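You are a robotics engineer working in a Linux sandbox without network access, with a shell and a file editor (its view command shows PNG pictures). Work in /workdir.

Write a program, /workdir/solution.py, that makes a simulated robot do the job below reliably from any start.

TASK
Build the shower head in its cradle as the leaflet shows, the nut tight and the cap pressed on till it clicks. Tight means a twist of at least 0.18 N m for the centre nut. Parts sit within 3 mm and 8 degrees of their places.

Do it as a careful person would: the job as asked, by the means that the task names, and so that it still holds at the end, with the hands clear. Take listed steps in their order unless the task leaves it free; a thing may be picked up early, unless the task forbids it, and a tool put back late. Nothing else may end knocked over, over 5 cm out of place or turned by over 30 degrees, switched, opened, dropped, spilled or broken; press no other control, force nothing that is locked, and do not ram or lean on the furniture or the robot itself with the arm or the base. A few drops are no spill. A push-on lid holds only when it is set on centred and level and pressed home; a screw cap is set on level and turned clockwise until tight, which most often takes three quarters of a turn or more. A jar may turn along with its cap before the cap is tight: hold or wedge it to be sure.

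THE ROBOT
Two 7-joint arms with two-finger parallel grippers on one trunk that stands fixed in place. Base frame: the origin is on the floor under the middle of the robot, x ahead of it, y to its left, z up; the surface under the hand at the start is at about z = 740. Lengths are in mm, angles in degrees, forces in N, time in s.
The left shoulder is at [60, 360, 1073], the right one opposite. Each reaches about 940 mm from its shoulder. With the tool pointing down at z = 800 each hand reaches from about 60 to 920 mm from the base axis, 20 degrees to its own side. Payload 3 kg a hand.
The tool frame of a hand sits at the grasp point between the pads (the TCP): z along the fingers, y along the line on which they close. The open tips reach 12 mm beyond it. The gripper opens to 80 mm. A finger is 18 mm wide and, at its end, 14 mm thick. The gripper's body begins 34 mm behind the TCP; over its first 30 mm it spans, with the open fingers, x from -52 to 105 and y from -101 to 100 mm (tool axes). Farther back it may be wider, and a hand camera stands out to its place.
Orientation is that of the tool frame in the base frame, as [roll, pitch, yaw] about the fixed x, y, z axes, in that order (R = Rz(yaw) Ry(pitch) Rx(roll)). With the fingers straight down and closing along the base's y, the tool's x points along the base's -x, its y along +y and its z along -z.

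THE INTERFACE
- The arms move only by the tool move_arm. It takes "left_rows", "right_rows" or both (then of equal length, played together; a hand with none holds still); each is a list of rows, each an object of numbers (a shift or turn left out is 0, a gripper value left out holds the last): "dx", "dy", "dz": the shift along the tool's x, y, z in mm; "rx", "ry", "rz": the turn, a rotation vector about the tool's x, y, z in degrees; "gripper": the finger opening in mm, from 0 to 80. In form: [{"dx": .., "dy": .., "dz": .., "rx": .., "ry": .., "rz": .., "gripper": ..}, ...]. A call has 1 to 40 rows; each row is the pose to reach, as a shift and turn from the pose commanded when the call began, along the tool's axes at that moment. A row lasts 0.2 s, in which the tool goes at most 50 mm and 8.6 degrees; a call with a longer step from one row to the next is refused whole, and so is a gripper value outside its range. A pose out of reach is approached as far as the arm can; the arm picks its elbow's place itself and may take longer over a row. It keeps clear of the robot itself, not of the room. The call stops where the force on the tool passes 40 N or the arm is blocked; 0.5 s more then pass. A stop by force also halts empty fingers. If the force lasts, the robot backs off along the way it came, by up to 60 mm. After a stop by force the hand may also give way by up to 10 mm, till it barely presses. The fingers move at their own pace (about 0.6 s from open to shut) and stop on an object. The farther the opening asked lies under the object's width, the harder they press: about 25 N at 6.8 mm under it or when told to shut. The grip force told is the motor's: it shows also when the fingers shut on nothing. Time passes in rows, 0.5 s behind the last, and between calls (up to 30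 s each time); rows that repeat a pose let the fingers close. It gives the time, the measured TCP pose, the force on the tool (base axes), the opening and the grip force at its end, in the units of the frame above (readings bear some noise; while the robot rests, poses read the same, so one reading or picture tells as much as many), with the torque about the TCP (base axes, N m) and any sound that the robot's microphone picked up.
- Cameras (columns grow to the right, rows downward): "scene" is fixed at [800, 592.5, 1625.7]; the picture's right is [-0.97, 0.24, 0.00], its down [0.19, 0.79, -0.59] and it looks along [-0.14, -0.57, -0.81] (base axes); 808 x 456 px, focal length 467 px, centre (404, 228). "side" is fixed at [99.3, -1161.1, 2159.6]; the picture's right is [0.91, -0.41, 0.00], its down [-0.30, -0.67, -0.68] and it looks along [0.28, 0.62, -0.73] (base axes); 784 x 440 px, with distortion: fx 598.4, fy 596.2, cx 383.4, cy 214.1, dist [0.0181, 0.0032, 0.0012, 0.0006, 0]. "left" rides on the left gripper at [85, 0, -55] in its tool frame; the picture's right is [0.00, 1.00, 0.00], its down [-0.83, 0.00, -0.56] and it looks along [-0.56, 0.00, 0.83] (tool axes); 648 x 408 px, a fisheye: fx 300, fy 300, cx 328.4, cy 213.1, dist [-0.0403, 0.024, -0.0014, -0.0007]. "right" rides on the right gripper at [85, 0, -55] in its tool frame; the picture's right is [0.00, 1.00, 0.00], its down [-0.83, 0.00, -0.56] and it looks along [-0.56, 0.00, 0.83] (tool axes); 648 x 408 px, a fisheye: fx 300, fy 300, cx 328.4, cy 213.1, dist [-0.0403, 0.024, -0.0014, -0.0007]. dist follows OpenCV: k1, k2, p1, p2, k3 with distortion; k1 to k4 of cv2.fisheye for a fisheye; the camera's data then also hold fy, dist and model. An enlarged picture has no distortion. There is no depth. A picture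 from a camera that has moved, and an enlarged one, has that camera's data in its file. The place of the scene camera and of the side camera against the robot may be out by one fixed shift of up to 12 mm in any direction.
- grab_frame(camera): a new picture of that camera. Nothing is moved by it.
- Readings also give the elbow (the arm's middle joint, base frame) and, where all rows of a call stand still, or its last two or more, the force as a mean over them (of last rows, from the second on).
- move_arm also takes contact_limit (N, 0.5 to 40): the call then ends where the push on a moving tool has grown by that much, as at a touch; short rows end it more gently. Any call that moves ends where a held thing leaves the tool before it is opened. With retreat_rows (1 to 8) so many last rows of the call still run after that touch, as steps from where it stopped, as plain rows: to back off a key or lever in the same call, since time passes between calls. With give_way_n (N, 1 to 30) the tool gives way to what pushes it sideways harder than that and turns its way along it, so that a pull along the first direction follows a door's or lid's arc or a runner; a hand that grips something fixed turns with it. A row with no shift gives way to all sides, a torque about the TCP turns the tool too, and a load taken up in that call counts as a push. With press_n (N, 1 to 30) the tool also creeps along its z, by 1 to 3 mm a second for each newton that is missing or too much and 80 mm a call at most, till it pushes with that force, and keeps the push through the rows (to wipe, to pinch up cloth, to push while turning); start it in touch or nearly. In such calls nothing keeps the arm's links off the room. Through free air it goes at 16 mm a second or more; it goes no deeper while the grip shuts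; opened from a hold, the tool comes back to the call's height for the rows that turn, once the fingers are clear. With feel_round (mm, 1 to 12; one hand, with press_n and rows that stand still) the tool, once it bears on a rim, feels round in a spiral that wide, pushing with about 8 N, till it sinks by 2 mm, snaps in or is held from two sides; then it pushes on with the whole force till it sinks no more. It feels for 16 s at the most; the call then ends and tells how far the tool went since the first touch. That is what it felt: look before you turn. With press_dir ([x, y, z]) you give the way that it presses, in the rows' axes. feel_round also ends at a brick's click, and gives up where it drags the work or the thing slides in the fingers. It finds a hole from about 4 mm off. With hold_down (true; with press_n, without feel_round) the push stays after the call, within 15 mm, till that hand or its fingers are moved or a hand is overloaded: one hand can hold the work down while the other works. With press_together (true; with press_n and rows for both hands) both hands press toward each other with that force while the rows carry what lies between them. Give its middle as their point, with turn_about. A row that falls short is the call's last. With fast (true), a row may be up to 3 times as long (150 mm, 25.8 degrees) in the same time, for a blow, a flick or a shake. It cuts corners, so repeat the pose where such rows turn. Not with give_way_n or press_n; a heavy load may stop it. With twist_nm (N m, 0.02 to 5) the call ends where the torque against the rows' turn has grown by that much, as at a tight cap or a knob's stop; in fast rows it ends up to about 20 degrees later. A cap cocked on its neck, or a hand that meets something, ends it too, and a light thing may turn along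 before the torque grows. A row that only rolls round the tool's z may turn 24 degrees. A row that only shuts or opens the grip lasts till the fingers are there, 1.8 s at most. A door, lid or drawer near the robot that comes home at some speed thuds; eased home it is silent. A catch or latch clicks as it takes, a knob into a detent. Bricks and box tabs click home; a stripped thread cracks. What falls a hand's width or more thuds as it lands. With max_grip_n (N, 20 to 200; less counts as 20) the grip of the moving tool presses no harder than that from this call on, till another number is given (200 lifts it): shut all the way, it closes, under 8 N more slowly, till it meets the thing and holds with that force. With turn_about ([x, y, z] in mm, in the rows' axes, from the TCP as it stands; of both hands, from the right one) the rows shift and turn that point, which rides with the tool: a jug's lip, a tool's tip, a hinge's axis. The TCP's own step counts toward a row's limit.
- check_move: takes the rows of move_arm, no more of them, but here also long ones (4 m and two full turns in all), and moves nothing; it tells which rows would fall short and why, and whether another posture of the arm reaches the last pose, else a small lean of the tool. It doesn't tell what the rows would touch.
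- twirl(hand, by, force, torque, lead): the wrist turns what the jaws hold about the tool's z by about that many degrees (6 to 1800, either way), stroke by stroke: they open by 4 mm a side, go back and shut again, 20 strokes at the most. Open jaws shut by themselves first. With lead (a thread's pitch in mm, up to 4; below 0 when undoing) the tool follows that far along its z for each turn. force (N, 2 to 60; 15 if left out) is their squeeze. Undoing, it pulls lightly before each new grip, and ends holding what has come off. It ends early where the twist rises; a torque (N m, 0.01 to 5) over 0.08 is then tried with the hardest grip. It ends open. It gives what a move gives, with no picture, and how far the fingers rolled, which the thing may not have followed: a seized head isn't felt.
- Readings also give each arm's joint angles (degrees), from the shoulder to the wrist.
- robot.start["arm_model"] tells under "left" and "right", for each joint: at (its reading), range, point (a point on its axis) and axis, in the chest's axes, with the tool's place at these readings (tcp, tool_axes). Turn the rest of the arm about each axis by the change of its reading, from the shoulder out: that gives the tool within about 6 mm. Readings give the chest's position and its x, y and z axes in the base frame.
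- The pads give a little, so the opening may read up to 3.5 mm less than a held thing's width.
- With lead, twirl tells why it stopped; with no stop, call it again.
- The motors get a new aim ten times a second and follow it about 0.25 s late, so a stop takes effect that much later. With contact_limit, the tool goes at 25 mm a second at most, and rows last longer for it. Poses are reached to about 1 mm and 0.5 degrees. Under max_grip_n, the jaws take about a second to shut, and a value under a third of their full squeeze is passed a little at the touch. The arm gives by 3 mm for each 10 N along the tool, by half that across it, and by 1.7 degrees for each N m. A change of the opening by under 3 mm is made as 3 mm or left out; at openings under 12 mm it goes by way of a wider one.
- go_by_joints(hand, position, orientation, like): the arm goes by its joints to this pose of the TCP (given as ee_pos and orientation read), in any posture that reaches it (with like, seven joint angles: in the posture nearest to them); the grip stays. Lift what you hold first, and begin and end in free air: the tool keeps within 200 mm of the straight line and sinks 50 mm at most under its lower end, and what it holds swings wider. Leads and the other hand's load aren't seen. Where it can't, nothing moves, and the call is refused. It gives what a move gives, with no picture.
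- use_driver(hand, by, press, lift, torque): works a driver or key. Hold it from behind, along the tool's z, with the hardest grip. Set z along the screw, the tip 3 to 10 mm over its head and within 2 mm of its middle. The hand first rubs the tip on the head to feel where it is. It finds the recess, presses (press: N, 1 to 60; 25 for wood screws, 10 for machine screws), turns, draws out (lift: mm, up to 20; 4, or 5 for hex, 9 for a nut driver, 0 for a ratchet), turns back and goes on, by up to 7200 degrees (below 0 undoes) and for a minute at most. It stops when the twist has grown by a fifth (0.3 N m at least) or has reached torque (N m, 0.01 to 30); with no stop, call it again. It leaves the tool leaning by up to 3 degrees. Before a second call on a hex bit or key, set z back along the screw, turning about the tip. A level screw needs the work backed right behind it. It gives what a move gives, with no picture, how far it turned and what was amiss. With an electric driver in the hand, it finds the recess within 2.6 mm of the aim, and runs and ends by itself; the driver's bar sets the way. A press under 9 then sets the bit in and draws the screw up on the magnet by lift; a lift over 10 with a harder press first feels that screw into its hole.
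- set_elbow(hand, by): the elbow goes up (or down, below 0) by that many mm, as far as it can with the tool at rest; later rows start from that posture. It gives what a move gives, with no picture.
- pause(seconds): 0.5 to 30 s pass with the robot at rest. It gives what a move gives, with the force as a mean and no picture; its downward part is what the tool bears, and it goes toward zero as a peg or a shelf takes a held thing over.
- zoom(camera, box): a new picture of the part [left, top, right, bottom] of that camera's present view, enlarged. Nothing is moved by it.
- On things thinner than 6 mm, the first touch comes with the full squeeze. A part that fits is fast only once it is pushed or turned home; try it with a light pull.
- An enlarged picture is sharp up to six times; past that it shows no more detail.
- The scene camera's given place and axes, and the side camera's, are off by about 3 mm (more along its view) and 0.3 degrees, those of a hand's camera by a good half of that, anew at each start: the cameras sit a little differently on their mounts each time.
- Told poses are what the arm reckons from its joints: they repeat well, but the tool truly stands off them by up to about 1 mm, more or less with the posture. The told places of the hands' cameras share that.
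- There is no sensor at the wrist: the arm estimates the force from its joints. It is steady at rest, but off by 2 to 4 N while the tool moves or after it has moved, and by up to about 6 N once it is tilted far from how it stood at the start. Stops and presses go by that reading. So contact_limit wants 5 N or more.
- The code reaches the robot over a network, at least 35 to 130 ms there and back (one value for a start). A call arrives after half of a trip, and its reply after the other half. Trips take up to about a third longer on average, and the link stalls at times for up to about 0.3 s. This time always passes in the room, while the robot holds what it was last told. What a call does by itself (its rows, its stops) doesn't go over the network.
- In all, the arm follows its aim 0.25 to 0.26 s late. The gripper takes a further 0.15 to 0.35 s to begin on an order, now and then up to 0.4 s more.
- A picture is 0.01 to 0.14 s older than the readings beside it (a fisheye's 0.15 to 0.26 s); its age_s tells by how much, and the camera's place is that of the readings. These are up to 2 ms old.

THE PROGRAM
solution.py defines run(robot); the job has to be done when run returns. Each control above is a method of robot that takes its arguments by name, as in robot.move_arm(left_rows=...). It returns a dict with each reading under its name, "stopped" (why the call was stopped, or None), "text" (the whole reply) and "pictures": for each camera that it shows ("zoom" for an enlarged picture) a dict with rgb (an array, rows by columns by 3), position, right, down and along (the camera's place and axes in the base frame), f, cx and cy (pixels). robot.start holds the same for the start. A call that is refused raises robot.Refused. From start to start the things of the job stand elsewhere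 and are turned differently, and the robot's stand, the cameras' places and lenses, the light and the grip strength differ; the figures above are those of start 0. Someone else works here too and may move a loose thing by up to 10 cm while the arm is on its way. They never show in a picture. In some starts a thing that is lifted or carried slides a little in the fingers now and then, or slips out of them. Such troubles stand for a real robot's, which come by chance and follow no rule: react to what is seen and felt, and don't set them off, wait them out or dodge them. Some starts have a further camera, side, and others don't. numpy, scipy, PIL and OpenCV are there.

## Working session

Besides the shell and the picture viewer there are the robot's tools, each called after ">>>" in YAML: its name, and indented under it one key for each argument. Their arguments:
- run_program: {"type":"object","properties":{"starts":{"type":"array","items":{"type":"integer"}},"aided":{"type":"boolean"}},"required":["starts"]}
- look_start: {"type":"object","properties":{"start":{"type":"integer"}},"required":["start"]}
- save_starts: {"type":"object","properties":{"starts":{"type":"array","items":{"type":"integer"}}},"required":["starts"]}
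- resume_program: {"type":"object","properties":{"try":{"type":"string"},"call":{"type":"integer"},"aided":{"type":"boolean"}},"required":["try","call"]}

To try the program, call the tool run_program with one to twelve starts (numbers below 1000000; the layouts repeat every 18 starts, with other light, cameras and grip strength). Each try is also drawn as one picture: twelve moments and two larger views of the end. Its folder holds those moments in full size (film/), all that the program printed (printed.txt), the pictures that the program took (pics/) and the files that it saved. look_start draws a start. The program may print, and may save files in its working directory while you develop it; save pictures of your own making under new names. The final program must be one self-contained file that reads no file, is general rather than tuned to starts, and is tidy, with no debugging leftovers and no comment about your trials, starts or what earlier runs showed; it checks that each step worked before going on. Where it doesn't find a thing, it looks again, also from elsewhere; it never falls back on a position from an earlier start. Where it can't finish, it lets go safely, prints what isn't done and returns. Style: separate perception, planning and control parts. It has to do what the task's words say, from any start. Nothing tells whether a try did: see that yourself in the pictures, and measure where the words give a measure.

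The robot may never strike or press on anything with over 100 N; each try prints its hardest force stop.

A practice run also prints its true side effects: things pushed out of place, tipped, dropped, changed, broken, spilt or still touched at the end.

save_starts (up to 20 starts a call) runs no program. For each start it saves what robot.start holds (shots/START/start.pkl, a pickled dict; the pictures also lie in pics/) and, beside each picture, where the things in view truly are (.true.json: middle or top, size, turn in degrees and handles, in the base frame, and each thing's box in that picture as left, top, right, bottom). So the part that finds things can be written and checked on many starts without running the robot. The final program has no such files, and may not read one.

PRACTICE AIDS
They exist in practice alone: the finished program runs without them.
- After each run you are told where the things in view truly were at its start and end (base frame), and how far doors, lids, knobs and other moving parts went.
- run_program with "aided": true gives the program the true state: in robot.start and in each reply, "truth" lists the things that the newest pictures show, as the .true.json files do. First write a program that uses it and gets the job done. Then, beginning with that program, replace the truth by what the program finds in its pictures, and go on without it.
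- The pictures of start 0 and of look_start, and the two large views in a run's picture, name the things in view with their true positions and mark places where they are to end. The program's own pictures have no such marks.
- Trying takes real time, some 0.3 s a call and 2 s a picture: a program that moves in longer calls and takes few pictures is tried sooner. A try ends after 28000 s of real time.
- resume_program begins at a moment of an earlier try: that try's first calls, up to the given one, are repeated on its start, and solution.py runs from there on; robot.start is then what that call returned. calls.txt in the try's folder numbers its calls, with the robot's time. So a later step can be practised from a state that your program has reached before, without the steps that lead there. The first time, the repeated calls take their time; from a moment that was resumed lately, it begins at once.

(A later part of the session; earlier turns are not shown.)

>>> run_program:
  starts: [300,301,302,303,304,305,306,307,308]
  aided: true

```text
start 300: the program ran to its end; ended at 1180 s after 589 calls; force stops 0; side effects: none; picture: runs/034_start300/film.png
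truly, at the start (base frame, mm): white strainer middle [567.0, 55.0, 744.0], turned -84.0 degrees; flow limiter middle [634.0, 43.0, 744.0], turned 117.0 degrees; rubber seal middle [685.0, 195.0, 753.0], turned -90.0 degrees; pod carrier middle [865.0, 195.0, 757.0], turned -90.0 degrees; rain pod middle [880.0, -48.0, 750.0], turned 8.0 degrees; mist pod middle [578.0, -408.0, 750.0], turned 105.0 degrees; rain pod middle [662.0, -157.0, 750.0], turned 143.0 degrees; mist pod middle [725.0, -401.0, 750.0], turned -136.0 degrees; rain pod middle [633.0, -100.0, 750.0], turned 177.0 degrees; mist pod middle [482.0, -63.0, 750.0], turned 156.0 degrees; pulse turbine middle [746.0, -262.0, 745.0], turned -97.0 degrees; spray face middle [912.0, -304.0, 755.0], turned 20.0 degrees; centre nut middle [838.0, 430.0, 746.0], turned -2.0 degrees; trim cap middle [569.0, 394.0, 748.0], turned 126.0 degrees; shower housing middle [750.0, 0.0, 796.0], turned -90.0 degrees
truly, at the end (base frame, mm): white strainer middle [750.0, 1.0, 793.0], turned -80.0 degrees; flow limiter middle [750.0, 0.0, 802.0], turned -133.0 degrees; rubber seal middle [750.0, 1.0, 804.0], turned -170.0 degrees; pod carrier middle [750.0, 0.0, 814.0], turned -92.0 degrees; rain pod middle [771.0, -41.0, 821.0], turned -58.0 degrees; mist pod middle [795.0, -2.0, 821.0], turned 123.0 degrees; rain pod middle [774.0, 39.0, 821.0], turned 145.0 degrees; mist pod middle [728.0, 40.0, 821.0], turned -114.0 degrees; rain pod middle [703.0, 1.0, 821.0], turned 174.0 degrees; mist pod middle [725.0, -39.0, 821.0], turned 143.0 degrees; pulse turbine middle [749.0, 0.0, 816.0], turned -93.0 degrees; spray face middle [750.0, 1.0, 825.0], turned 88.0 degrees; centre nut middle [750.0, 1.0, 841.0], turned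 83.0 degrees; trim cap middle [750.0, 1.0, 844.0], turned 96.0 degrees
Trying again: the rain pod isn't where it was seen.
The shower head is built.

start 301: the program ran to its end; ended at 1061 s after 519 calls; force stops 0; side effects: none; picture: runs/034_start301/film.png
truly, at the start (base frame, mm): white strainer middle [782.0, 20.0, 744.0], turned -132.0 degrees; flow limiter middle [497.0, 93.0, 744.0], turned -111.0 degrees; rubber seal middle [585.0, 245.0, 753.0], turned -90.0 degrees; pod carrier middle [765.0, 245.0, 757.0], turned -90.0 degrees; rain pod middle [517.0, -18.0, 750.0], turned -93.0 degrees; mist pod middle [821.0, -63.0, 750.0], turned 99.0 degrees; rain pod middle [643.0, -162.0, 750.0], turned -35.0 degrees; mist pod middle [802.0, 97.0, 750.0], turned 95.0 degrees; rain pod middle [588.0, -217.0, 750.0], turned 161.0 degrees; mist pod middle [387.0, -6.0, 750.0], turned 118.0 degrees; pulse turbine middle [505.0, -252.0, 745.0], turned 41.0 degrees; spray face middle [858.0, -305.0, 750.0], turned 91.0 degrees; centre nut middle [531.0, 406.0, 746.0], turned -20.0 degrees; trim cap middle [650.0, 376.0, 748.0], turned 46.0 degrees; shower housing middle [650.0, 50.0, 796.0], turned -90.0 degrees
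truly, at the end (base frame, mm): white strainer middle [649.0, 50.0, 793.0], turned 9.0 degrees; flow limiter middle [649.0, 50.0, 802.0], turned -125.0 degrees; rubber seal middle [649.0, 51.0, 804.0], turned -99.0 degrees; pod carrier middle [649.0, 49.0, 814.0], turned -92.0 degrees; rain pod middle [671.0, 8.0, 821.0], turned -85.0 degrees; mist pod middle [625.0, 10.0, 821.0], turned 135.0 degrees; rain pod middle [603.0, 51.0, 821.0], turned -15.0 degrees; mist pod middle [627.0, 90.0, 821.0], turned 164.0 degrees; rain pod middle [673.0, 89.0, 821.0], turned -178.0 degrees; mist pod middle [695.0, 47.0, 821.0], turned 106.0 degrees; spray face middle [650.0, 50.0, 825.0], turned 88.0 degrees; centre nut middle [649.0, 50.0, 841.0], turned 61.0 degrees; trim cap middle [649.0, 49.0, 844.0], turned 14.0 degrees
The shower head is built.

start 302: the program ran to its end; ended at 1079 s after 555 calls; force stops 0; side effects: none; picture: runs/034_start302/film.png
truly, at the start (base frame, mm): white strainer middle [474.0, 78.0, 744.0], turned 1.0 degrees; flow limiter middle [411.0, 39.0, 744.0], turned -79.0 degrees; rubber seal middle [585.0, 295.0, 753.0], turned -90.0 degrees; pod carrier middle [765.0, 295.0, 757.0], turned -90.0 degrees; rain pod middle [648.0, -20.0, 750.0], turned 115.0 degrees; mist pod middle [565.0, -62.0, 750.0], turned 112.0 degrees; rain pod middle [586.0, -138.0, 750.0], turned 117.0 degrees; mist pod middle [579.0, -199.0, 750.0], turned -111.0 degrees; rain pod middle [653.0, -275.0, 750.0], turned 96.0 degrees; mist pod middle [477.0, -224.0, 750.0], turned -57.0 degrees; pulse turbine middle [658.0, -127.0, 745.0], turned 37.0 degrees; spray face middle [796.0, -156.0, 755.0], turned 95.0 degrees; centre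 nut middle [704.0, 425.0, 746.0], turned -167.0 degrees; trim cap middle [813.0, 461.0, 748.0], turned -125.0 degrees; shower housing middle [650.0, 100.0, 796.0], turned -90.0 degrees
truly, at the end (base frame, mm): white strainer middle [649.0, 100.0, 793.0], turned -28.0 degrees; flow limiter middle [649.0, 99.0, 802.0], turned -62.0 degrees; rubber seal middle [650.0, 99.0, 804.0], turned -69.0 degrees; pod carrier middle [650.0, 98.0, 814.0], turned -93.0 degrees; rain pod middle [670.0, 57.0, 821.0], turned 149.0 degrees; mist pod middle [625.0, 60.0, 821.0], turned 114.0 degrees; rain pod middle [604.0, 102.0, 821.0], turned 117.0 degrees; mist pod middle [629.0, 140.0, 821.0], turned -86.0 degrees; rain pod middle [675.0, 137.0, 821.0], turned 117.0 degrees; mist pod middle [695.0, 96.0, 821.0], turned -45.0 degrees; pulse turbine middle [650.0, 98.0, 816.0], turned 64.0 degrees; spray face middle [650.0, 100.0, 825.0], turned 87.0 degrees; centre nut middle [650.0, 99.0, 841.0], turned -82.0 degrees; trim cap middle [650.0, 99.0, 843.0], turned -142.0 degrees
Trying again: the rain pod isn't where it was seen.
The shower head is built.

start 303: the program ran to its end; ended at 1460 s after 734 calls; force stops 0; side effects: none; picture: runs/034_start303/film.png
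truly, at the start (base frame, mm): white strainer middle [845.0, -405.0, 744.0], turned -15.0 degrees; flow limiter middle [491.0, -6.0, 744.0], turned 3.0 degrees; rubber seal middle [635.0, 95.0, 753.0], turned -90.0 degrees; pod carrier middle [536.0, 328.0, 747.0], turned -115.0 degrees; rain pod middle [564.0, -138.0, 750.0], turned -162.0 degrees; mist pod middle [825.0, -127.0, 750.0], turned -37.0 degrees; rain pod middle [556.0, -397.0, 750.0], turned -103.0 degrees; mist pod middle [444.0, -260.0, 750.0], turned -36.0 degrees; rain pod middle [674.0, -261.0, 750.0], turned -120.0 degrees; mist pod middle [647.0, -375.0, 750.0], turned 62.0 degrees; pulse turbine middle [700.0, -447.0, 745.0], turned 4.0 degrees; spray face middle [845.0, -485.0, 754.0], turned 124.0 degrees; centre nut middle [820.0, -38.0, 746.0], turned 30.0 degrees; trim cap middle [818.0, 280.0, 748.0], turned 164.0 degrees; shower housing middle [700.0, -100.0, 796.0], turned -90.0 degrees
truly, at the end (base frame, mm): white strainer middle [700.0, -101.0, 793.0], turned 8.0 degrees; flow limiter middle [700.0, -101.0, 802.0], turned -16.0 degrees; rubber seal middle [700.0, -101.0, 804.0], turned -104.0 degrees; pod carrier middle [700.0, -101.0, 814.0], turned -152.0 degrees; rain pod middle [722.0, -142.0, 821.0], turned -151.0 degrees; mist pod middle [676.0, -141.0, 821.0], turned -62.0 degrees; rain pod middle [725.0, -63.0, 821.0], turned -78.0 degrees; mist pod middle [679.0, -61.0, 821.0], turned -30.0 degrees; rain pod middle [655.0, -100.0, 821.0], turned -109.0 degrees; mist pod middle [746.0, -104.0, 821.0], turned 85.0 degrees; pulse turbine middle [700.0, -102.0, 816.0], turned 25.0 degrees; spray face middle [700.0, -101.0, 825.0], turned 147.0 degrees; centre nut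 middle [700.0, -101.0, 841.0], turned 134.0 degrees; trim cap middle [700.0, -101.0, 844.0], turned 136.0 degrees
Trying again: the fingers didn't close on the spray face.
The shower head is built.

start 304: the program ran to its end; ended at 1315 s after 645 calls; force stops 0; side effects: none; picture: runs/034_start304/film.png
truly, at the start (base frame, mm): white strainer middle [585.0, -294.0, 744.0], turned -76.0 degrees; flow limiter middle [858.0, 29.0, 744.0], turned -74.0 degrees; rubber seal middle [635.0, 145.0, 753.0], turned -90.0 degrees; pod carrier middle [828.0, 179.0, 757.0], turned 119.0 degrees; rain pod middle [402.0, -229.0, 750.0], turned 148.0 degrees; mist pod middle [831.0, -55.0, 750.0], turned -61.0 degrees; rain pod middle [689.0, -216.0, 750.0], turned -116.0 degrees; mist pod middle [560.0, 3.0, 750.0], turned 57.0 degrees; rain pod middle [793.0, -172.0, 750.0], turned 79.0 degrees; mist pod middle [564.0, -53.0, 750.0], turned -139.0 degrees; pulse turbine middle [592.0, -480.0, 745.0], turned -73.0 degrees; spray face middle [757.0, -491.0, 750.0], turned -29.0 degrees; centre nut middle [530.0, 299.0, 746.0], turned 19.0 degrees; trim cap middle [701.0, 340.0, 748.0], turned 139.0 degrees; shower housing middle [700.0, -50.0, 796.0], turned -90.0 degrees
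truly, at the end (base frame, mm): white strainer middle [699.0, -50.0, 793.0], turned -62.0 degrees; flow limiter middle [700.0, -49.0, 802.0], turned -140.0 degrees; rubber seal middle [699.0, -49.0, 804.0], turned -15.0 degrees; pod carrier middle [699.0, -50.0, 814.0], turned 87.0 degrees; rain pod middle [724.0, -11.0, 821.0], turned 152.0 degrees; mist pod middle [675.0, -88.0, 821.0], turned -27.0 degrees; rain pod middle [653.0, -47.0, 821.0], turned -97.0 degrees; mist pod middle [746.0, -51.0, 821.0], turned 103.0 degrees; rain pod middle [720.0, -90.0, 821.0], turned 53.0 degrees; mist pod middle [678.0, -9.0, 821.0], turned -101.0 degrees; pulse turbine middle [699.0, -49.0, 816.0], turned -46.0 degrees; spray face middle [700.0, -48.0, 825.0], turned -33.0 degrees; centre nut middle [700.0, -49.0, 841.0], turned 109.0 degrees; trim cap middle [700.0, -49.0, 843.0], turned 111.0 degrees
The shower head is built.

start 305: the program did not end by itself; ended at 176 s after 102 calls; force stops 0; side effects: none; picture: runs/034_start305/film.png
truly, at the start (base frame, mm): white strainer middle [604.0, -471.0, 744.0], turned 143.0 degrees; flow limiter middle [830.0, -24.0, 744.0], turned 65.0 degrees; rubber seal middle [635.0, 145.0, 753.0], turned -90.0 degrees; pod carrier middle [812.0, 127.0, 757.0], turned 2.0 degrees; rain pod middle [617.0, -369.0, 750.0], turned -22.0 degrees; mist pod middle [526.0, -356.0, 750.0], turned -82.0 degrees; rain pod middle [559.0, -284.0, 750.0], turned -65.0 degrees; mist pod middle [728.0, -342.0, 750.0], turned -2.0 degrees; rain pod middle [680.0, -405.0, 750.0], turned -33.0 degrees; mist pod middle [616.0, -176.0, 750.0], turned -142.0 degrees; pulse turbine middle [684.0, -231.0, 745.0],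 turned -50.0 degrees; spray face middle [869.0, -374.0, 750.0], turned 86.0 degrees; centre nut middle [639.0, 290.0, 746.0], turned -167.0 degrees; trim cap middle [740.0, 330.0, 748.0], turned 61.0 degrees; shower housing middle [700.0, -50.0, 796.0], turned -90.0 degrees
truly, at the end (base frame, mm): white strainer middle [604.0, -471.0, 744.0], turned 143.0 degrees; flow limiter middle [830.0, -24.0, 744.0], turned 65.0 degrees; rubber seal middle [635.0, 145.0, 753.0], turned -90.0 degrees; pod carrier middle [524.0, 372.0, 747.0], turned 30.0 degrees; rain pod middle [617.0, -369.0, 750.0], turned -22.0 degrees; mist pod middle [526.0, -356.0, 750.0], turned -82.0 degrees; rain pod middle [559.0, -284.0, 750.0], turned -65.0 degrees; mist pod middle [728.0, -342.0, 750.0], turned -2.0 degrees; rain pod middle [680.0, -405.0, 750.0], turned -33.0 degrees; mist pod middle [616.0, -176.0, 750.0], turned -142.0 degrees; pulse turbine middle [684.0, -231.0, 745.0], turned -50.0 degrees; spray face middle [869.0, -374.0, 750.0], turned 86.0 degrees; centre nut middle [639.0, 290.0, 746.0], turned -167.0 degrees; trim cap middle [740.0, 330.0, 748.0], turned 61.0 degrees

start 306: the program ran to its end; ended at 1123 s after 561 calls; force stops 0; side effects: none; picture: runs/034_start306/film.png
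truly, at the start (base frame, mm): white strainer middle [442.0, -160.0, 744.0], turned -35.0 degrees; flow limiter middle [535.0, -279.0, 744.0], turned 124.0 degrees; rubber seal middle [585.0, 195.0, 753.0], turned -90.0 degrees; pod carrier middle [769.0, 183.0, 757.0], turned 177.0 degrees; rain pod middle [633.0, -140.0, 750.0], turned -41.0 degrees; mist pod middle [695.0, -151.0, 750.0], turned 25.0 degrees; rain pod middle [529.0, -50.0, 750.0], turned -95.0 degrees; mist pod middle [799.0, -56.0, 750.0], turned -168.0 degrees; rain pod middle [534.0, -179.0, 750.0], turned -86.0 degrees; mist pod middle [854.0, -237.0, 750.0], turned -92.0 degrees; pulse turbine middle [500.0, -365.0, 745.0], turned -149.0 degrees; spray face middle [710.0, -369.0, 750.0], turned 166.0 degrees; centre nut middle [481.0, 69.0, 746.0], turned -39.0 degrees; trim cap middle [734.0, 359.0, 748.0], turned -24.0 degrees; shower housing middle [650.0, 0.0, 796.0], turned -90.0 degrees
truly, at the end (base frame, mm): white strainer middle [650.0, -1.0, 793.0], turned -32.0 degrees; flow limiter middle [650.0, -1.0, 802.0], turned 142.0 degrees; rubber seal middle [649.0, -2.0, 804.0], turned -76.0 degrees; pod carrier middle [650.0, -1.0, 814.0], turned 148.0 degrees; rain pod middle [605.0, 0.0, 821.0], turned -39.0 degrees; mist pod middle [696.0, -2.0, 821.0], turned 27.0 degrees; rain pod middle [672.0, -41.0, 821.0], turned 165.0 degrees; mist pod middle [627.0, -40.0, 821.0], turned 119.0 degrees; rain pod middle [674.0, 38.0, 821.0], turned -76.0 degrees; mist pod middle [628.0, 39.0, 821.0], turned -56.0 degrees; pulse turbine middle [651.0, -1.0, 816.0], turned -134.0 degrees; spray face middle [651.0, -1.0, 825.0], turned -152.0 degrees; centre nut middle [650.0, -1.0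, 841.0], turned 74.0 degrees; trim cap middle [650.0, -1.0, 843.0], turned -51.0 degrees
Trying again: the fingers didn't close on the flow limiter.
The shower head is built.

start 307: the program ran to its end; ended at 1298 s after 631 calls; force stops 0; side effects: none; picture: runs/034_start307/film.png
truly, at the start (base frame, mm): white strainer middle [513.0, 79.0, 744.0], turned -133.0 degrees; flow limiter middle [862.0, 55.0, 744.0], turned 107.0 degrees; rubber seal middle [585.0, 195.0, 753.0], turned -90.0 degrees; pod carrier middle [749.0, 291.0, 759.0], turned -90.0 degrees; rain pod middle [631.0, -188.0, 750.0], turned 95.0 degrees; mist pod middle [557.0, -328.0, 750.0], turned -21.0 degrees; rain pod middle [558.0, -446.0, 750.0], turned -66.0 degrees; mist pod middle [484.0, -216.0, 750.0], turned -108.0 degrees; rain pod middle [784.0, 8.0, 750.0], turned -40.0 degrees; mist pod middle [521.0, -97.0, 750.0], turned -112.0 degrees; pulse turbine middle [889.0, -362.0, 745.0], turned -94.0 degrees; spray face middle [761.0, -263.0, 758.0], turned 97.0 degrees; trim cap middle [573.0, 379.0, 748.0], turned -136.0 degrees; shower housing middle [650.0, 0.0, 796.0], turned -90.0 degrees
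truly, at the end (base frame, mm): white strainer middle [649.0, 1.0, 793.0], turned -139.0 degrees; flow limiter middle [649.0, 0.0, 802.0], turned 173.0 degrees; rubber seal middle [649.0, 1.0, 804.0], turned -15.0 degrees; pod carrier middle [649.0, 0.0, 814.0], turned -92.0 degrees; rain pod middle [603.0, 1.0, 821.0], turned 119.0 degrees; mist pod middle [694.0, -2.0, 821.0], turned -2.0 degrees; rain pod middle [673.0, 39.0, 821.0], turned -25.0 degrees; mist pod middle [627.0, 40.0, 821.0], turned -105.0 degrees; rain pod middle [670.0, -40.0, 821.0], turned -23.0 degrees; mist pod middle [624.0, -39.0, 821.0], turned -100.0 degrees; pulse turbine middle [648.0, 0.0, 816.0], turned -113.0 degrees; spray face middle [650.0, 0.0, 825.0], turned 88.0 degrees; centre nut middle [650.0, 0.0, 841.0], turned -1.0 degrees; trim cap middle [650.0, 0.0, 844.0], turned -172.0 degrees
Trying again: the rain pod isn't where it was seen.
The shower head is built.

start 308: the program ran to its end; ended at 1119 s after 549 calls; force stops 0; side effects: none; picture: runs/034_start308/film.png
truly, at the start (base frame, mm): white strainer middle [446.0, 104.0, 744.0], turned -146.0 degrees; flow limiter middle [474.0, -266.0, 744.0], turned 49.0 degrees; rubber seal middle [585.0, 245.0, 753.0], turned -90.0 degrees; pod carrier middle [629.0, 433.0, 747.0], turned -12.0 degrees; rain pod middle [623.0, -64.0, 750.0], turned 2.0 degrees; mist pod middle [380.0, -64.0, 750.0], turned -56.0 degrees; rain pod middle [517.0, -16.0, 750.0], turned -180.0 degrees; mist pod middle [799.0, 35.0, 750.0], turned 22.0 degrees; rain pod middle [536.0, -92.0, 750.0], turned 87.0 degrees; mist pod middle [732.0, -63.0, 750.0], turned -167.0 degrees; pulse turbine middle [802.0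, -60.0, 745.0], turned 177.0 degrees; spray face middle [677.0, -332.0, 750.0], turned 154.0 degrees; centre nut middle [532.0, 30.0, 746.0], turned 10.0 degrees; trim cap middle [760.0, 338.0, 748.0], turned 2.0 degrees; shower housing middle [650.0, 50.0, 796.0], turned -90.0 degrees
truly, at the end (base frame, mm): white strainer middle [650.0, 49.0, 793.0], turned -144.0 degrees; flow limiter middle [650.0, 49.0, 802.0], turned 66.0 degrees; rubber seal middle [651.0, 49.0, 804.0], turned -71.0 degrees; pod carrier middle [650.0, 48.0, 814.0], turned -33.0 degrees; rain pod middle [671.0, 7.0, 821.0], turned 49.0 degrees; mist pod middle [696.0, 46.0, 821.0], turned -69.0 degrees; rain pod middle [604.0, 51.0, 821.0], turned -159.0 degrees; mist pod middle [625.0, 10.0, 821.0], turned 91.0 degrees; rain pod middle [675.0, 86.0, 821.0], turned 91.0 degrees; mist pod middle [629.0, 89.0, 821.0], turned -172.0 degrees; pulse turbine middle [650.0, 48.0, 816.0], turned -150.0 degrees; spray face middle [651.0, 49.0, 825.0], turned 147.0 degrees; centre nut middle [651.0, 49.0, 841.0], turned 165.0 degrees; trim cap middle [651.0, 49.0, 843.0], turned -23.0 degrees
The shower head is built.
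```

```bash
cd /workdir; ls -la runs/034_start305 | head -30; cat runs/034_start305/printed.txt | tail -20; tail -25 runs/034_start305/log.txt | cut -c1-260; tail -3 runs/034_start305/calls.txt | cut -c1-200
```

```text
total 1760
drwxr-xr-x   6 agent agent    4096 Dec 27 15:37 .
drwxr-xr-x 105 agent agent    4096 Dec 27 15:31 ..
-rw-r--r--   1 agent agent    1982 Jan  1  1970 calls.txt
drwxr-xr-x   2 agent agent    4096 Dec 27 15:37 film
-rw-r--r--   1 agent agent 1516174 Jan  1  1970 film.png
drwxr-xr-x   2 agent agent    4096 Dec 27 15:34 fits
-rw-r--r--   1 agent agent   16765 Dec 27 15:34 log.txt
drwxr-xr-x   2 agent agent    4096 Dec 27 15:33 pics
-rw-r--r--   1 agent agent       0 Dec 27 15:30 printed.txt
-rw-r--r--   1 agent agent  110967 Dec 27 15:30 solution.py
drwxr-xr-x   2 agent agent    4096 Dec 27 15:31 states
-rw-r--r--   1 agent agent  117762 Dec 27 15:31 survey0.png
#85 t=159.0 L  n=4 g=80.0  -> [645.3, 200.4, 1040.9] [-179.8, -18.1, -179.9] F[0.6, -1.1, 0.1] T[0.15, 0.2, -0.06] w=80.0 gf=0.1 J[-17,27,38,89,-10,86,23] 
#87 t=160.8 L  n=6 g=80.0  -> [474.9, 200.9, 1040.6] [179.8, -17.9, 179.8] F[-0.4, 1.2, -0.1] T[-0.04, 0.08, -0.04] w=80.0 gf=0.0 J[-23,-8,40,127,10,76,12] 
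#89 t=163.0 L  n=8 g=  -> [399.7, 399.4, 1020.8] [-179.4, -0.2, 179.9] F[1.0, -1.4, -2.0] T[0.17, 0.25, -0.12] w=80.0 gf=0.0 J[-27,-36,20,158,14,57,-18] 
#90 t=164.4 R  n=4 g=80.0  -> [475.2, -350.7, 1039.8] [-179.9, -18.1, 179.7] F[2.2, -1.2, -0.1] T[0.05, 0.2, -0.02] w=80.0 gf=0.0 J[-36,-12,36,132,7,76,-4] 
#92 t=166.2 R  n=6 g=80.0  -> [645.1, -350.2, 1039.9] [-179.9, -18.1, 179.7] F[1.8, -1.0, -0.9] T[0.17, 0.2, -0.02] w=80.0 gf=0.1 J[-31,23,38,95,-12,85,10] 
#94 t=167.6 R  n=4 g=80.0  -> [735.3, -329.5, 1041.2] [179.8, 0.1, -179.9] F[0.6, -0.4, -0.8] T[0.1, 0.06, 0.08] w=80.0 gf=0.1 J[-27,28,36,90,-17,68,13] 
#96 t=169.9 R  n=8 g=80.0  -> [734.3, -60.8, 1039.1] [-179.7, 0.1, 180.0] F[-0.4, 0.0, 0.2] T[0.09, -0.03, 0.02] w=80.0 gf=0.1 J[1,42,36,68,-24,77,35] 
#98 t=171.3 R  n=4 g=80.0  -> [645.1, -59.9, 1041.4] [179.9, -18.1, 180.0] F[2.1, -0.9, -0.2] T[0.08, 0.26, 0.03] w=80.0 gf=0.0 J[-3,39,41,74,-14,91,36] 
#100 t=173.2 R  n=6 g=80.0  -> [474.6, -60.5, 1039.9] [179.9, -18.1, 180.0] F[1.2, -0.1, -0.6] T[0.12, 0.18, 0.04] w=80.0 gf=0.1 J[-16,7,49,116,5,75,32] 
#102 t=176.0 R  n=11 g=  -> [400.4, -400.9, 1019.6] [179.5, 0.1, -179.9] F[0.6, 0.3, -0.7] T[0.11, 0.04, -0.05] w=80.0 gf=0.1 J[-28,-36,21,159,15,56,-19] 
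>> update   [call 102]
   fit32 #102 seal [635.17 145.17 748.84] tilt 1.5 yaw -0.0 sup 0.81 n 338 (moved [1.17 1.17 3.53])
   fit33 #102 seal [633.78 144.09 747.29] tilt 1.2 yaw 0.0 sup 0.93 n 352 (moved [-0.22  0.09  1.99])
   fit34 #102 pod carrier [521.38 371.63 741.81] tilt 0.5 yaw 0.1 sup 0.79 n 822 (moved [-0.62 -0.37 -3.49])
   fit35 #102 pod carrier [522.71 371.46 742.12] tilt 0.9 yaw -0.1 sup 0.88 n 820 (moved [ 0.71 -0.54 -3.18])
   fit36 #102 pod carrier [ 864.78 -373.25  743.01] tilt 2.3 yaw -2.1 sup 0.47 n 796 (moved [-1.22  0.75 -2.29])
   fit37 #102 pod carrier [ 864.13 -372.36  744.62] tilt 1.4 yaw -3.9 sup 0.41 n 826 (moved [-1.87  1.64 -0.69])
   fit38 #102 pod carrier [ 975.5  -148.44  747.66] tilt 6.3 yaw 3.9 sup 0.20 n 774 (moved [1.5  5.56 2.36])
   fit39 #102 pod carrier [ 977.26 -153.32  749.29] tilt 8.1 yaw 2.1 sup 0.22 n 768 (moved [3.26 0.68 3.99])
   fit40 #102 spray face [ 867.77 -374.34  740.47] tilt 0.5 yaw -4.0 sup 0.95 n 544 (moved [ 1.77 -0.34 -4.84])
   fit41 #102 spray face [ 868.76 -374.6   740.13] tilt 0.3 yaw -4.1 sup 0.97 n 543 (moved [ 2.76 -0.6  -5.18])
   fit42 #102 spray face [520.35 371.93 736.52] tilt 6.2 yaw 0.8 sup 0.49 n 544 (moved [-1.65  1.93 -8.78])
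   fit43 #102 spray face [521.84 369.87 731.09] tilt 6.4 yaw 2.2 sup 0.52 n 545 (moved [ -0.16  -0.13 -14.21])
   fit44 #102 spray face [ 982.47 -150.3   749.5 ] tilt 3.2 yaw 15.5 sup 0.20 n 538 (moved [2.47 1.7  4.2 ])
   fit45 #102 spray face [ 976.2  -157.71  750.1 ] tilt 2.2 yaw 16.4 sup 0.36 n 527 (moved [-3.8  -5.71  4.79])
100 173.2 s move_arm
101 173.2 s grab_frame
102 176.0 s move_arm
```

```bash
cd /workdir; cat dev/src/55_grasp.py
```

```text
def box_points(x, y, z, spacing):
    """Points on the faces of a box."""
    axes = [np.linspace(low, high, math.ceil((high - low) / spacing) + 1) for low, high in (x, y, z)]
    points = np.stack(np.meshgrid(*axes, indexing="ij"), axis=-1)
    on_face = np.ones(points.shape[:3], bool)
    on_face[1:-1, 1:-1, 1:-1] = False
    return points[on_face]


HAND_BODY = np.vstack([
    box_points((-24, 24), (-102, 102), (-75, -34), 7),      # palm
    box_points((-32, 32), (-102, 102), (-125, -75), 12),
    box_points((-52, -24), (-18, 18), (-82, -42), 7),       # cable box
    box_points((74, 116), (-17, 17), (-86, -46), 7),        # camera
    box_points((30, 74), (-6, 6), (-96, -70), 7),           # camera strut
    box_points((-55, 55), (-80, 80), (-250, -110), 20)])    # wrist


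def finger_points(closed, opened):
    """Points of one finger on its way between two openings."""
    return np.vstack([box_points((-9, 9), (closed / 2, opened / 2 + 14), (-8, 12), 2.5),
                      box_points((-10, 10), (closed / 2 + 6, opened / 2 + 21), (-17, -8), 4),
                      box_points((-11, 11), (closed / 2 + 12, opened / 2 + 28), (-34, -17), 4)])


def hand_points(closed, opened):
    finger = finger_points(closed, opened)
    return np.vstack([HAND_BODY, finger, finger * [1, -1, 1]])


def underside(thing):
    """Points on the underside of a part."""
    model = thing.model
    return apply(thing.pose, [radius * direction(angle) for angle in range(0, 360, 4)
                              for radius in np.linspace(model.bore, model.radius, 2 if model.by_wall else 4)])


class Terrain:
    """Heights of all that stands on the table, on a millimetre grid."""
    MARGINS = (2, 3, 5, 8, 12)

    def __init__(self, table, fixtures, things):
        self.table = table
        fine = np.kron(fixtures, np.ones((TopView.CELL, TopView.CELL)))
        self.heights = np.where(fine > 0, table + fine, 0).astype(np.float32)
        self._widened = {}
        crown = [POST_TOP * UP, *(HOUSING.radius * direction(angle) + RIM * UP for angle in range(0, 360, 20))]
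        self._crowns = [apply(thing.pose, crown) for thing in things if thing.model is HOUSING]
        for thing in things:
            low = np.clip(np.floor(thing.middle[:2] - thing.model.radius - AREA_CORNER) - 2, 0, AREA_SIZE)
            high = np.clip(low + 2 * thing.model.radius + 6, 0, AREA_SIZE)
            window = tuple(slice(int(first), int(last)) for first, last in zip(low, high))
            places = np.moveaxis(np.mgrid[window], 0, -1) + AREA_CORNER
            self.heights[window] = np.maximum(self.heights[window], thing.top(places))

    def admits(self, arm, tools):
        """Which tool poses the arm reaches with its forearm clear of the table and the housing."""
        forearm = arm.forearm(tools)
        gaps = forearm[..., 2] - self.table - 5
        for crown in self._crowns:
            gaps = np.minimum(gaps, np.linalg.norm(forearm[..., None, :] - crown, axis=-1).min(axis=-1))
        return arm.reaches(tools) & (gaps.min(axis=0) > arm.FOREARM_RADIUS + 20)

    def overlap(self, points, margin):
        """How far each set of points (the last axes) has to rise to be over all within the margin."""
        if margin not in self._widened:
            disc = cv2.getStructuringElement(cv2.MORPH_ELLIPSE, (2 * margin + 1,) * 2)
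            self._widened[margin] = np.maximum(cv2.dilate(self.heights, disc), self.table)
        cells = np.clip(np.round(points[..., :2]).astype(int) - AREA_CORNER, 0, AREA_SIZE - 1)
        return np.max(self._widened[margin][cells[..., 0], cells[..., 1]] - points[..., 2], axis=-1)

    def clearance(self, points):
        """The widest margin by which each set of points clears everything."""
        clear = np.zeros(points.shape[:-2])
        for margin in self.MARGINS:
            clear[self.overlap(points, margin) < -0.8] = margin
        return clear


class World:
    """What is known of the housing, of the parts in it and of the table round it."""

    def __init__(self, housing):
        self.housing = housing
        self.table = housing.pose[2, 3]
        self.fitted, self.loose = [], []
        self.missed = []        # things that a close look didn't find where they seemed to be
        self.tried = []         # grasps that were made, well or not
        self.fixtures = self.room = np.zeros(TopView.SHAPE)
        self.table_tint = None

    def update(self, top_view):
        wanted = [step.model for step in STEPS[len(self.fitted):]]
        self.loose = top_view.find_parts(wanted, self.housing, self.missed)
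        for thing in self.loose:
            thing.pose = raised(thing.pose, max(0, self.table - underside(thing)[:, 2].min()))
        self.fixtures = top_view.fixtures([self.housing, *self.loose])
        self.room, self.table_tint = top_view.room(), top_view.tint

    def things(self, without=()):
        return [thing for thing in (self.housing, *self.fitted, *self.loose) if thing not in without]

    def terrain(self, without=()):
        return Terrain(self.table, self.fixtures, self.things(without))

    def lasting_terrain(self):
        """What will be in the way to the end: the fixtures and the closed housing."""
        return Terrain(self.table, self.fixtures, [self.housing, Thing(FACE, raised(self.housing.pose, RIM))])

    def part(self, model):
        return next((thing for thing in self.fitted if thing.model is model), None)

    def nearest(self, place, reach):
        """The loose things that come within reach of a pose, the nearest first."""
        gaps = {thing: apart(thing.pose, place) - thing.model.radius for thing in self.loose}
        return sorted((thing for thing in gaps if gaps[thing] < reach), key=gaps.get)

    def add_fitted(self, part, step):
        """Takes a part as fitted; where it has little play, its seat tells more than its picture."""
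        seat = self.seat(step)
        if part.model.sixfold:
            part.pose = upright([*part.pose[:2, 3], seat[2, 3]], yaw_of(part.pose))
        elif not step.proud:
            part.pose = seat
        self.fitted.append(part)

    def move_housing(self, place):
        shift = np.append(place[:2] - self.housing.pose[:2, 3], 0)
        for thing in (self.housing, *self.fitted):
            thing.pose = shifted(thing.pose, shift)

    def seat(self, step):
        """The pose in which a step's part is to end; the leaflet's top is the base's x."""
        carrier = self.part(CARRIER)
        yaw = wrap(yaw_of(carrier.pose), 60) if carrier else 0.0
        place = (self.part(NUT) or self.housing).pose[:3, 3]
        if step.socket is not None or step.model is TURBINE:
            place = carrier.pose[:3, 3]
        if step.socket is not None:
            place = place + POD_CIRCLE * direction(yaw + step.socket)
        return upright([*place[:2], self.table + step.seat], yaw)

    def covering(self, part):
        """The loose things that lie over a part."""
        model = part.model
        places = np.array([part.middle[:2] + radius * direction(angle)[:2] for angle in range(0, 360, 5)
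                           for radius in np.linspace(model.bore + 0.5, model.radius - 0.5, 8)])
        own = part.top(places)
        return [other for other in self.loose
                if other is not part and (other.model.large or other.pose[2, 3] > self.table + 3)
                and np.any((other.top(places) > own) & np.isfinite(own) & (other.middle[2] > part.middle[2] - 3))]


@dataclass
class Grasp:
    part: Thing
    arm: Arm
    local: np.ndarray   # the tool's pose in the part's frame
    width: float        # of what lies between the fingers
    opening: float
    clearance: float
    cost: float
    plan: object = None  # what is then done with the part

    @property
    def tool(self):
        return self.part.pose @ self.local

    def is_like(self, other):
        change = inverse(self.tool) @ other.tool
        return self.arm is other.arm and np.linalg.norm(change[:3, 3]) < 25 and np.trace(change[:3, :3]) > 2.8


@dataclass
class Release:
    yaw: float          # turn of the part against its seat
    drop: float         # height over the seat at which the fingers let go
    cost: float


@dataclass
class Sweep:
    """A move that takes a part along the table, with a finger or with the held seal."""
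    part: Thing
    arm: Arm
    tool: np.ndarray    # the tool's pose at the start
    way: np.ndarray     # its shift from there
    cost: float


@dataclass
class Holding:
    yaw: float          # the way the fingers point
    approach: list
    tool: np.ndarray


def cheapest(plans):
    """The plan that costs least; None if there is no feasible one."""
    return min((plan for plan in plans if plan and plan.cost < np.inf), key=lambda plan: plan.cost, default=None)


LEANS = (0, 4, -4, 8, -8, 12, -12, 17, -17, 22, -22, -27, -32, -38)
TIPPED_LEANS = range(-45, -205, -5)
RIGHTING_LEAN = -52                 # of the fingers as they set a tipped part down
SLACK, LEAST_SLACK = 10.0, 6.0      # how much wider than a part the fingers open


def grip_pose(model, yaw, lean, side=1):
    """The tool's pose, in the part's frame, with the pads on the gripped wall."""
    radius, tips = model.grip
    cos, sin = math.cos(math.radians(lean)), abs(math.sin(math.radians(lean)))
    tips = max(tips - (9 * cos - 4 * sin) * sin / cos, model.grip_low)
    pads = np.array([0, side * radius * model.by_wall, tips + 4 * cos + 9 * sin])
    rotation = pointing(0, lean)
    return upright((0, 0, 0), yaw) @ pose(pads - 8 * rotation[:, 2], rotation)


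def plan_release(arm, load, seat, terrain, most_drop, margin=0, yaws=None):
    """How to turn a held part on its seat so that the fingers have room; None if they haven't."""
    if yaws is None:
        yaws = range(0, 360, 60 if load.model.sixfold else 2 if load.model is TURBINE else 5)
    options = [(yaw, turned(seat, yaw) @ inverse(load.pose)) for yaw in yaws]
    options = [(yaw, tool) for yaw, tool in options if terrain.admits(arm, tool) and arm.reaches(raised(tool, 60))]
    if not options:
        return None
    width = load.model.width
    points = apply_each([tool for _, tool in options], hand_points(width, width + SLACK))
    drops = np.array([np.maximum(terrain.overlap(points, margin + more) + 0.6, 0) for more in (0, 1, 3)])
    costs = 0.3 * drops[0] + 0.15 * np.minimum(drops[1:], drops[0] + 10).sum(axis=0)
    roll = Arm.STROKE if load.model is NUT else 0
    return cheapest(Release(yaw, drop, cost + 0.01 * abs(arm.roll(tool) - roll))
                    for (yaw, tool), drop, cost in zip(options, drops[0], costs) if drop <= most_drop)


@functools.cache
def grip_poses(model, lean):
    if lean in TIPPED_LEANS:
        rotation = pointing(0, lean)
        return np.array([upright((0, 0, 0), yaw) @ pose(model.height / 2 * UP - 7 * rotation[:, 2], rotation)
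                         for yaw in range(0, 360, 6)])
    return np.array([grip_pose(model, yaw, lean, side) for yaw in range(0, 360, 6)
                     for side in ((1, -1) if model.by_wall else (1,))])


def grasp_options(arms, part, terrain, leans=LEANS):
    """All grasps of a part that the arms reach without touching anything else, the upright ones first."""
    model = part.model
    width, offsets = model.width, [(0, 0, 0)]
    if part.tipped:
        width, leans, offsets = 2 * model.radius, TIPPED_LEANS, [(0, 0, 0), (0, 0, -3), (0, 0, -6)]
    elif part.is_astray(terrain.table):
        offsets += [(7, 0, 0), (-7, 0, 0)]      # off the middle, away from the housing's wall
    for lean, arm, offset in itertools.product(leans, arms, offsets):
        poses = grip_poses(model, lean) @ pose(offset)
        poses = poses[terrain.admits(arm, part.pose @ poses) & ((part.pose @ poses)[:, 2, 2] < -0.68)]
        tools = part.pose @ poses
        costs = (0.5 * abs(lean) + 0.015 * np.abs(arm.roll(tools)) + 0.01 * arm.stretch(tools)
                 - 0.02 * arm.side * tools[:, 1, 3] + 60 * np.maximum(np.abs(tools[:, 2, 1]) - 0.1, 0))
        for slack in (SLACK, LEAST_SLACK):
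            clearances = terrain.clearance(apply_each(tools, hand_points(width, width + slack)))
            for local, cost, clearance in zip(poses, costs, clearances):
                if clearance:
                    yield Grasp(part, arm, local, width, width + slack, clearance,
                                cost + 30 / clearance + SLACK - slack + math.hypot(*offset))


def plan_grasp(arms, part, world, purpose=None):
    """The best grasp of a part; one that was tried there before comes late.

    `purpose` plans, for an arm and its load, what is then done with the part, or gives None.
    """
    options = list(grasp_options(arms, part, world.terrain(without=[part])))
    tried = [grasp for grasp in world.tried if apart(grasp.part.pose, part.pose) < 15]
    for grasp in options:
        grasp.cost += 10 * sum(map(grasp.is_like, tried))
    options.sort(key=lambda grasp: grasp.cost)
    if purpose is None:
        return options[0] if options else None
    best, least, plans = None, np.inf, {}
    for grasp in options:
        if grasp.cost >= least:
            break
        load = Thing(part.model, inverse(grasp.local))
        spin = round(yaw_of(grasp.local)) % 60 if part.model.sixfold else 0
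        key = (grasp.arm, spin, *np.round(load.pose[:3, 2:], 2).ravel())
        if key not in plans:
            plans[key] = purpose(grasp.arm, load)
        grasp.plan = plans[key]
        if grasp.plan and grasp.cost + grasp.plan.cost < least:
            best, least = grasp, grasp.cost + grasp.plan.cost
    return best


def fitting(step, world):
    """The purpose of putting a part into its place."""
    terrain = world.terrain()

    def purpose(arm, load):
        if step.model is NUT and abs(load.pose[2, 2]) < 0.999:      # the wrist has to turn it
            return None
        return plan_release(arm, load, world.seat(step), terrain, step.drop, margin=1)
    return purpose


def any_grasp(arms, part, terrain):
    return next(grasp_options(arms, part, terrain), None)


def easy_grasp(arms, part, terrain):
    """A fairly upright grasp with room to spare, even if the part lies a little farther off than it seems."""
    farther = Thing(part.model, shifted(part.pose, (3, 0, 0)))
    options = grasp_options(arms, farther, terrain, [lean for lean in LEANS if abs(lean) < 25])
    return next((grasp for grasp in options if grasp.clearance >= 5), None)


def rake_poses(model, grip):
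    """Tool poses with the seal round a part that is to be drawn along x, the roomy ones first.

    The seal is slanted: low behind the part, high on the side where it is gripped.
    """
    poses = []
    shapes = [(8, 0), (14, 0), (20, 0), (20, 15), (14, 25), (8, 20), (8, 35), (6, 48)]
    for gap, (slant, aside), side in itertools.product((10, 5.5), shapes, (1, -1)):
        if aside or side > 0:
            offset = (SEAL.bore * math.cos(math.radians(slant)) - model.radius - gap) * direction(side * aside)
            rise = 1.2 + SEAL.radius * math.sin(math.radians(slant))
            slanted = pose(offset + rise * UP, turn((0, -slant, 0)))
            poses += [turned(slanted, spin - heading(grip[:3, 3])) for spin in (0, 30, -30, 60, -60, 90, -90)]
    return np.array(poses) @ grip


@functools.cache
def push_poses(model):
    """Tool poses with one finger of the open hand behind a part that is to be pushed along x, the upright ones first."""
    poses = []
    tilts = sorted(itertools.product((0, 10, -10, 20, -20, 32, -32), (0, 15, -15, 28, -28, 38, -38)),
                   key=lambda tilt: math.hypot(*tilt))
    for (lean, slant), yaw, side in itertools.product(tilts, (0, 90, 180, 270), (1, -1)):
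        pitch, roll = (slant, lean) if yaw % 180 else (lean, slant)
        rotation = turn((0, pitch, 0)) @ turn((roll, 0, 0)) @ pointing(yaw)
        if side * rotation[2, 1] < 0.01:
            finger = finger_points(80, 80) * [1, side, 1] @ rotation.T
            tip = rotation @ (0, side * 47, 12)
            for height in (2, 6.5)[:1 + (model.height > 11)]:
                rise = height - finger[:, 2].min()
                lead = finger[finger[:, 2] + rise < model.height + 2, 0].max()
                poses.append(pose((-lead - model.radius - 5, -tip[1], rise), rotation))
    return np.array(poses)


class Sweeper:
    """Plans how to take a part along the table to where the fingers get at it."""
    IDLE = 8            # the way before the part is met
    AWKWARD, STUCK = 100, 300      # costs of ending where it is hard, or still not possible, to grasp

    def __init__(self, arms, part, world, ignored=()):
        self.arms, self.part = arms, part
        self.terrain, self.lasting = world.terrain(without=[part, *ignored]), world.lasting_terrain()
        self.end_cost = functools.cache(self._end_cost)

    def _end_cost(self, angle, length):
        end = Thing(self.part.model, shifted(self.part.pose, length * direction(angle)))
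        crowding = 60 / max(self.terrain.clearance(underside(end) + UP), 1)
        for find, extra in ((easy_grasp, 0), (any_grasp, self.AWKWARD)):
            if grasp := find(self.arms, end, self.lasting):
                return grasp.cost + extra + crowding - 0.05 * length
        return self.STUCK - length

    def _best(self, arm, starts, points, margin):
        part, terrain, sweeps = self.part, self.terrain, []
        for angle in range(0, 360, 15):
            tools = upright(part.pose[:3, 3], angle) @ starts
            for length in range(0, 140, 8):
                way, moved = length * direction(angle), max(length - self.IDLE, 0)
                tools = tools[terrain.admits(arm, shifted(tools, way))]
                tools = tools[terrain.overlap(apply_each(shifted(tools, way), points), margin) < -0.8]
                if not len(tools) or terrain.overlap(underside(part) + moved * direction(angle) + UP, 2) > 0:
                    break
                if length > 20 and (length < 64 or length % 16 == 0):
                    cost = self.end_cost(angle, moved) + 0.4 * (180 - tilt_of(tools[0]))
                    sweeps.append(Sweep(part, arm, tools[0], way, cost))
        return cheapest(sweeps)

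    def rake(self, arm, load):
        """The purpose of drawing the part with the held seal to where it is easy to grasp."""
        points = np.vstack([hand_points(SEAL.width, SEAL.width), underside(load)])
        sweep = self._best(arm, rake_poses(self.part.model, inverse(load.pose)), points, 4)
        return sweep if sweep and sweep.cost < self.AWKWARD - 10 else None

    def push(self):
        return cheapest(self._best(arm, push_poses(self.part.model), hand_points(80, 80), 3) for arm in self.arms)


def plan_push(arms, parts, world):
    """A push with a finger for one of these parts, if it lies where no grasp gets at it."""
    lasting = world.lasting_terrain()
    return cheapest(Sweeper(arms, part, world).push() for part in parts
                    if not (part.model.large or world.covering(part) or any_grasp(arms, part, lasting)))


def plan_gathering(arms, world):
    """The next move toward having all small parts where the fingers get at them, if there is one.

    It is a grasp of the seal with the purpose of raking, or a grasp of a thing in the way with no purpose.
    """
    seal = next((thing for thing in world.loose if thing.model is SEAL), None)
    lasting = world.lasting_terrain()
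    stuck = [part for part in world.loose if seal and not part.model.large and not easy_grasp(arms, part, lasting)]
    for part in stuck:
        purpose = Sweeper(arms, part, world, [seal]).rake
        grasp = plan_grasp(arms, seal, world, purpose)
        if grasp:
            return (plan_clearing(arms, [seal], world), None) if world.covering(seal) else (grasp, purpose)
    for part in stuck:
        grasp = plan_grasp(arms, seal, world, Sweeper(arms, part, world, world.loose).rake)
        if grasp:
            middle = shifted(grasp.plan.tool @ inverse(grasp.local), grasp.plan.way / 2)
            grasp = first_grasp(arms, [thing for thing in world.nearest(middle, 130) if thing is not seal], world)
            if grasp:
                return grasp, None
    return None, None


def first_grasp(arms, things, world):
    """A grasp of the first of these things that lies free."""
    grasps = (plan_grasp(arms, thing, world) for thing in things if not world.covering(thing))
    return next(filter(None, grasps), None)


def plan_clearing(arms, parts, world, moved=()):
    """A grasp of the thing that has to be put aside before one of these parts can be fitted.

    With no part in sight, that is a large one which may hide it and isn't yet among the `moved`.
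    """
    suspects = [thing for part in parts for thing in world.covering(part) or [part, *world.nearest(part.pose, 110)]]
    if not parts:
        suspects = sorted((thing for thing in world.loose if thing.model.large and thing.model not in moved),
                          key=lambda thing: (thing.model is SEAL, -thing.middle[2]))
    return first_grasp(arms, suspects, world)


def footing(load):
    """The frame of a held part that is to stand on the table.

    A part that was gripped while tipped is turned as far as the hand can, and then falls onto its base or its side.
    """
    if tilt_of(load.pose) > 180 + RIGHTING_LEAN:
        return load.pose
    rotation = pointing(0, RIGHTING_LEAN).T
    return pose(load.middle + rotation[:, 2] * np.min((load.surface() - load.middle) @ rotation[:, 2]), rotation)


def plan_parking(arm, load, here, world):
    """A bare spot of the table to put a held part on, as its pose there."""
    room, foot = world.room.copy(), Thing(load.model, footing(load))
    for thing in world.things():
        distance = np.linalg.norm(TopView.PLACES - thing.middle[:2], axis=-1)
        room = np.minimum(room, distance - thing.model.radius - 50 * (thing.model is HOUSING))
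    easy = arm.shoulder[:2] + [480, 0]
    costs = (0.3 * np.linalg.norm(TopView.PLACES - here[:2], axis=-1) + np.linalg.norm(TopView.PLACES - easy, axis=-1)
             - 8 * np.minimum(room - load.model.radius, 50))
    costs[room < load.model.radius + 12] = np.inf
    terrain = world.terrain()
    for _ in range(12):
        if not np.isfinite(costs.min()):
            break
        place = TopView.PLACES[np.unravel_index(costs.argmin(), costs.shape)]
        seat = pose([*place, world.table])
        release = plan_release(arm, foot, seat, terrain, 3)
        if release:
            return raised(turned(seat, release.yaw), release.drop) @ inverse(foot.pose) @ load.pose
        costs[np.linalg.norm(TopView.PLACES - place, axis=-1) < 40] = np.inf
    return None


def plan_route(arm, start, goal, terrain, points, headroom):
    """Waypoints that take these points of the hand over everything: up first, down last."""
    line = np.array([start, *arm.line(start, goal, 20, 8)])
    line[1:-1] = arm.drawn_in(line)[1:-1]
    places = apply_each(line, points)
    rise = np.maximum(terrain.overlap(places, 14) + 12, terrain.table + headroom - places[..., 2].min(axis=1))
    heights = np.maximum(ndimage.maximum_filter1d(line[:, 2, 3] + rise, 5), line[:, 2, 3])
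    line[:, 2, 3] = np.minimum(np.maximum.accumulate(heights), np.maximum.accumulate(heights[::-1])[::-1])
    return [line[0], line[0], *line[1:], line[-1], goal]


def plan_holding(arm, world):
    """How shut fingers get from the side to just over the face's rim; None if they don't."""
    terrain = world.terrain(without=[world.housing, *world.fitted])
    for yaw in -arm.side * np.array([70, 60, 80, 50, 90]):
        rotation, back = pointing(yaw, 58), -direction(yaw)
        rim = world.housing.pose[:3, 3] + (RIM + 15) * UP + 70 * back
        tool = pose(rim - rotation @ [9, 0, 12], rotation)
        if arm.reaches(tool) and terrain.overlap(apply(tool, HAND_BODY), 12) < -9:
            return Holding(yaw, [shifted(tool, 100 * back + 115 * UP), shifted(tool, 40 * back + 8 * UP)], tool)
    return None
```

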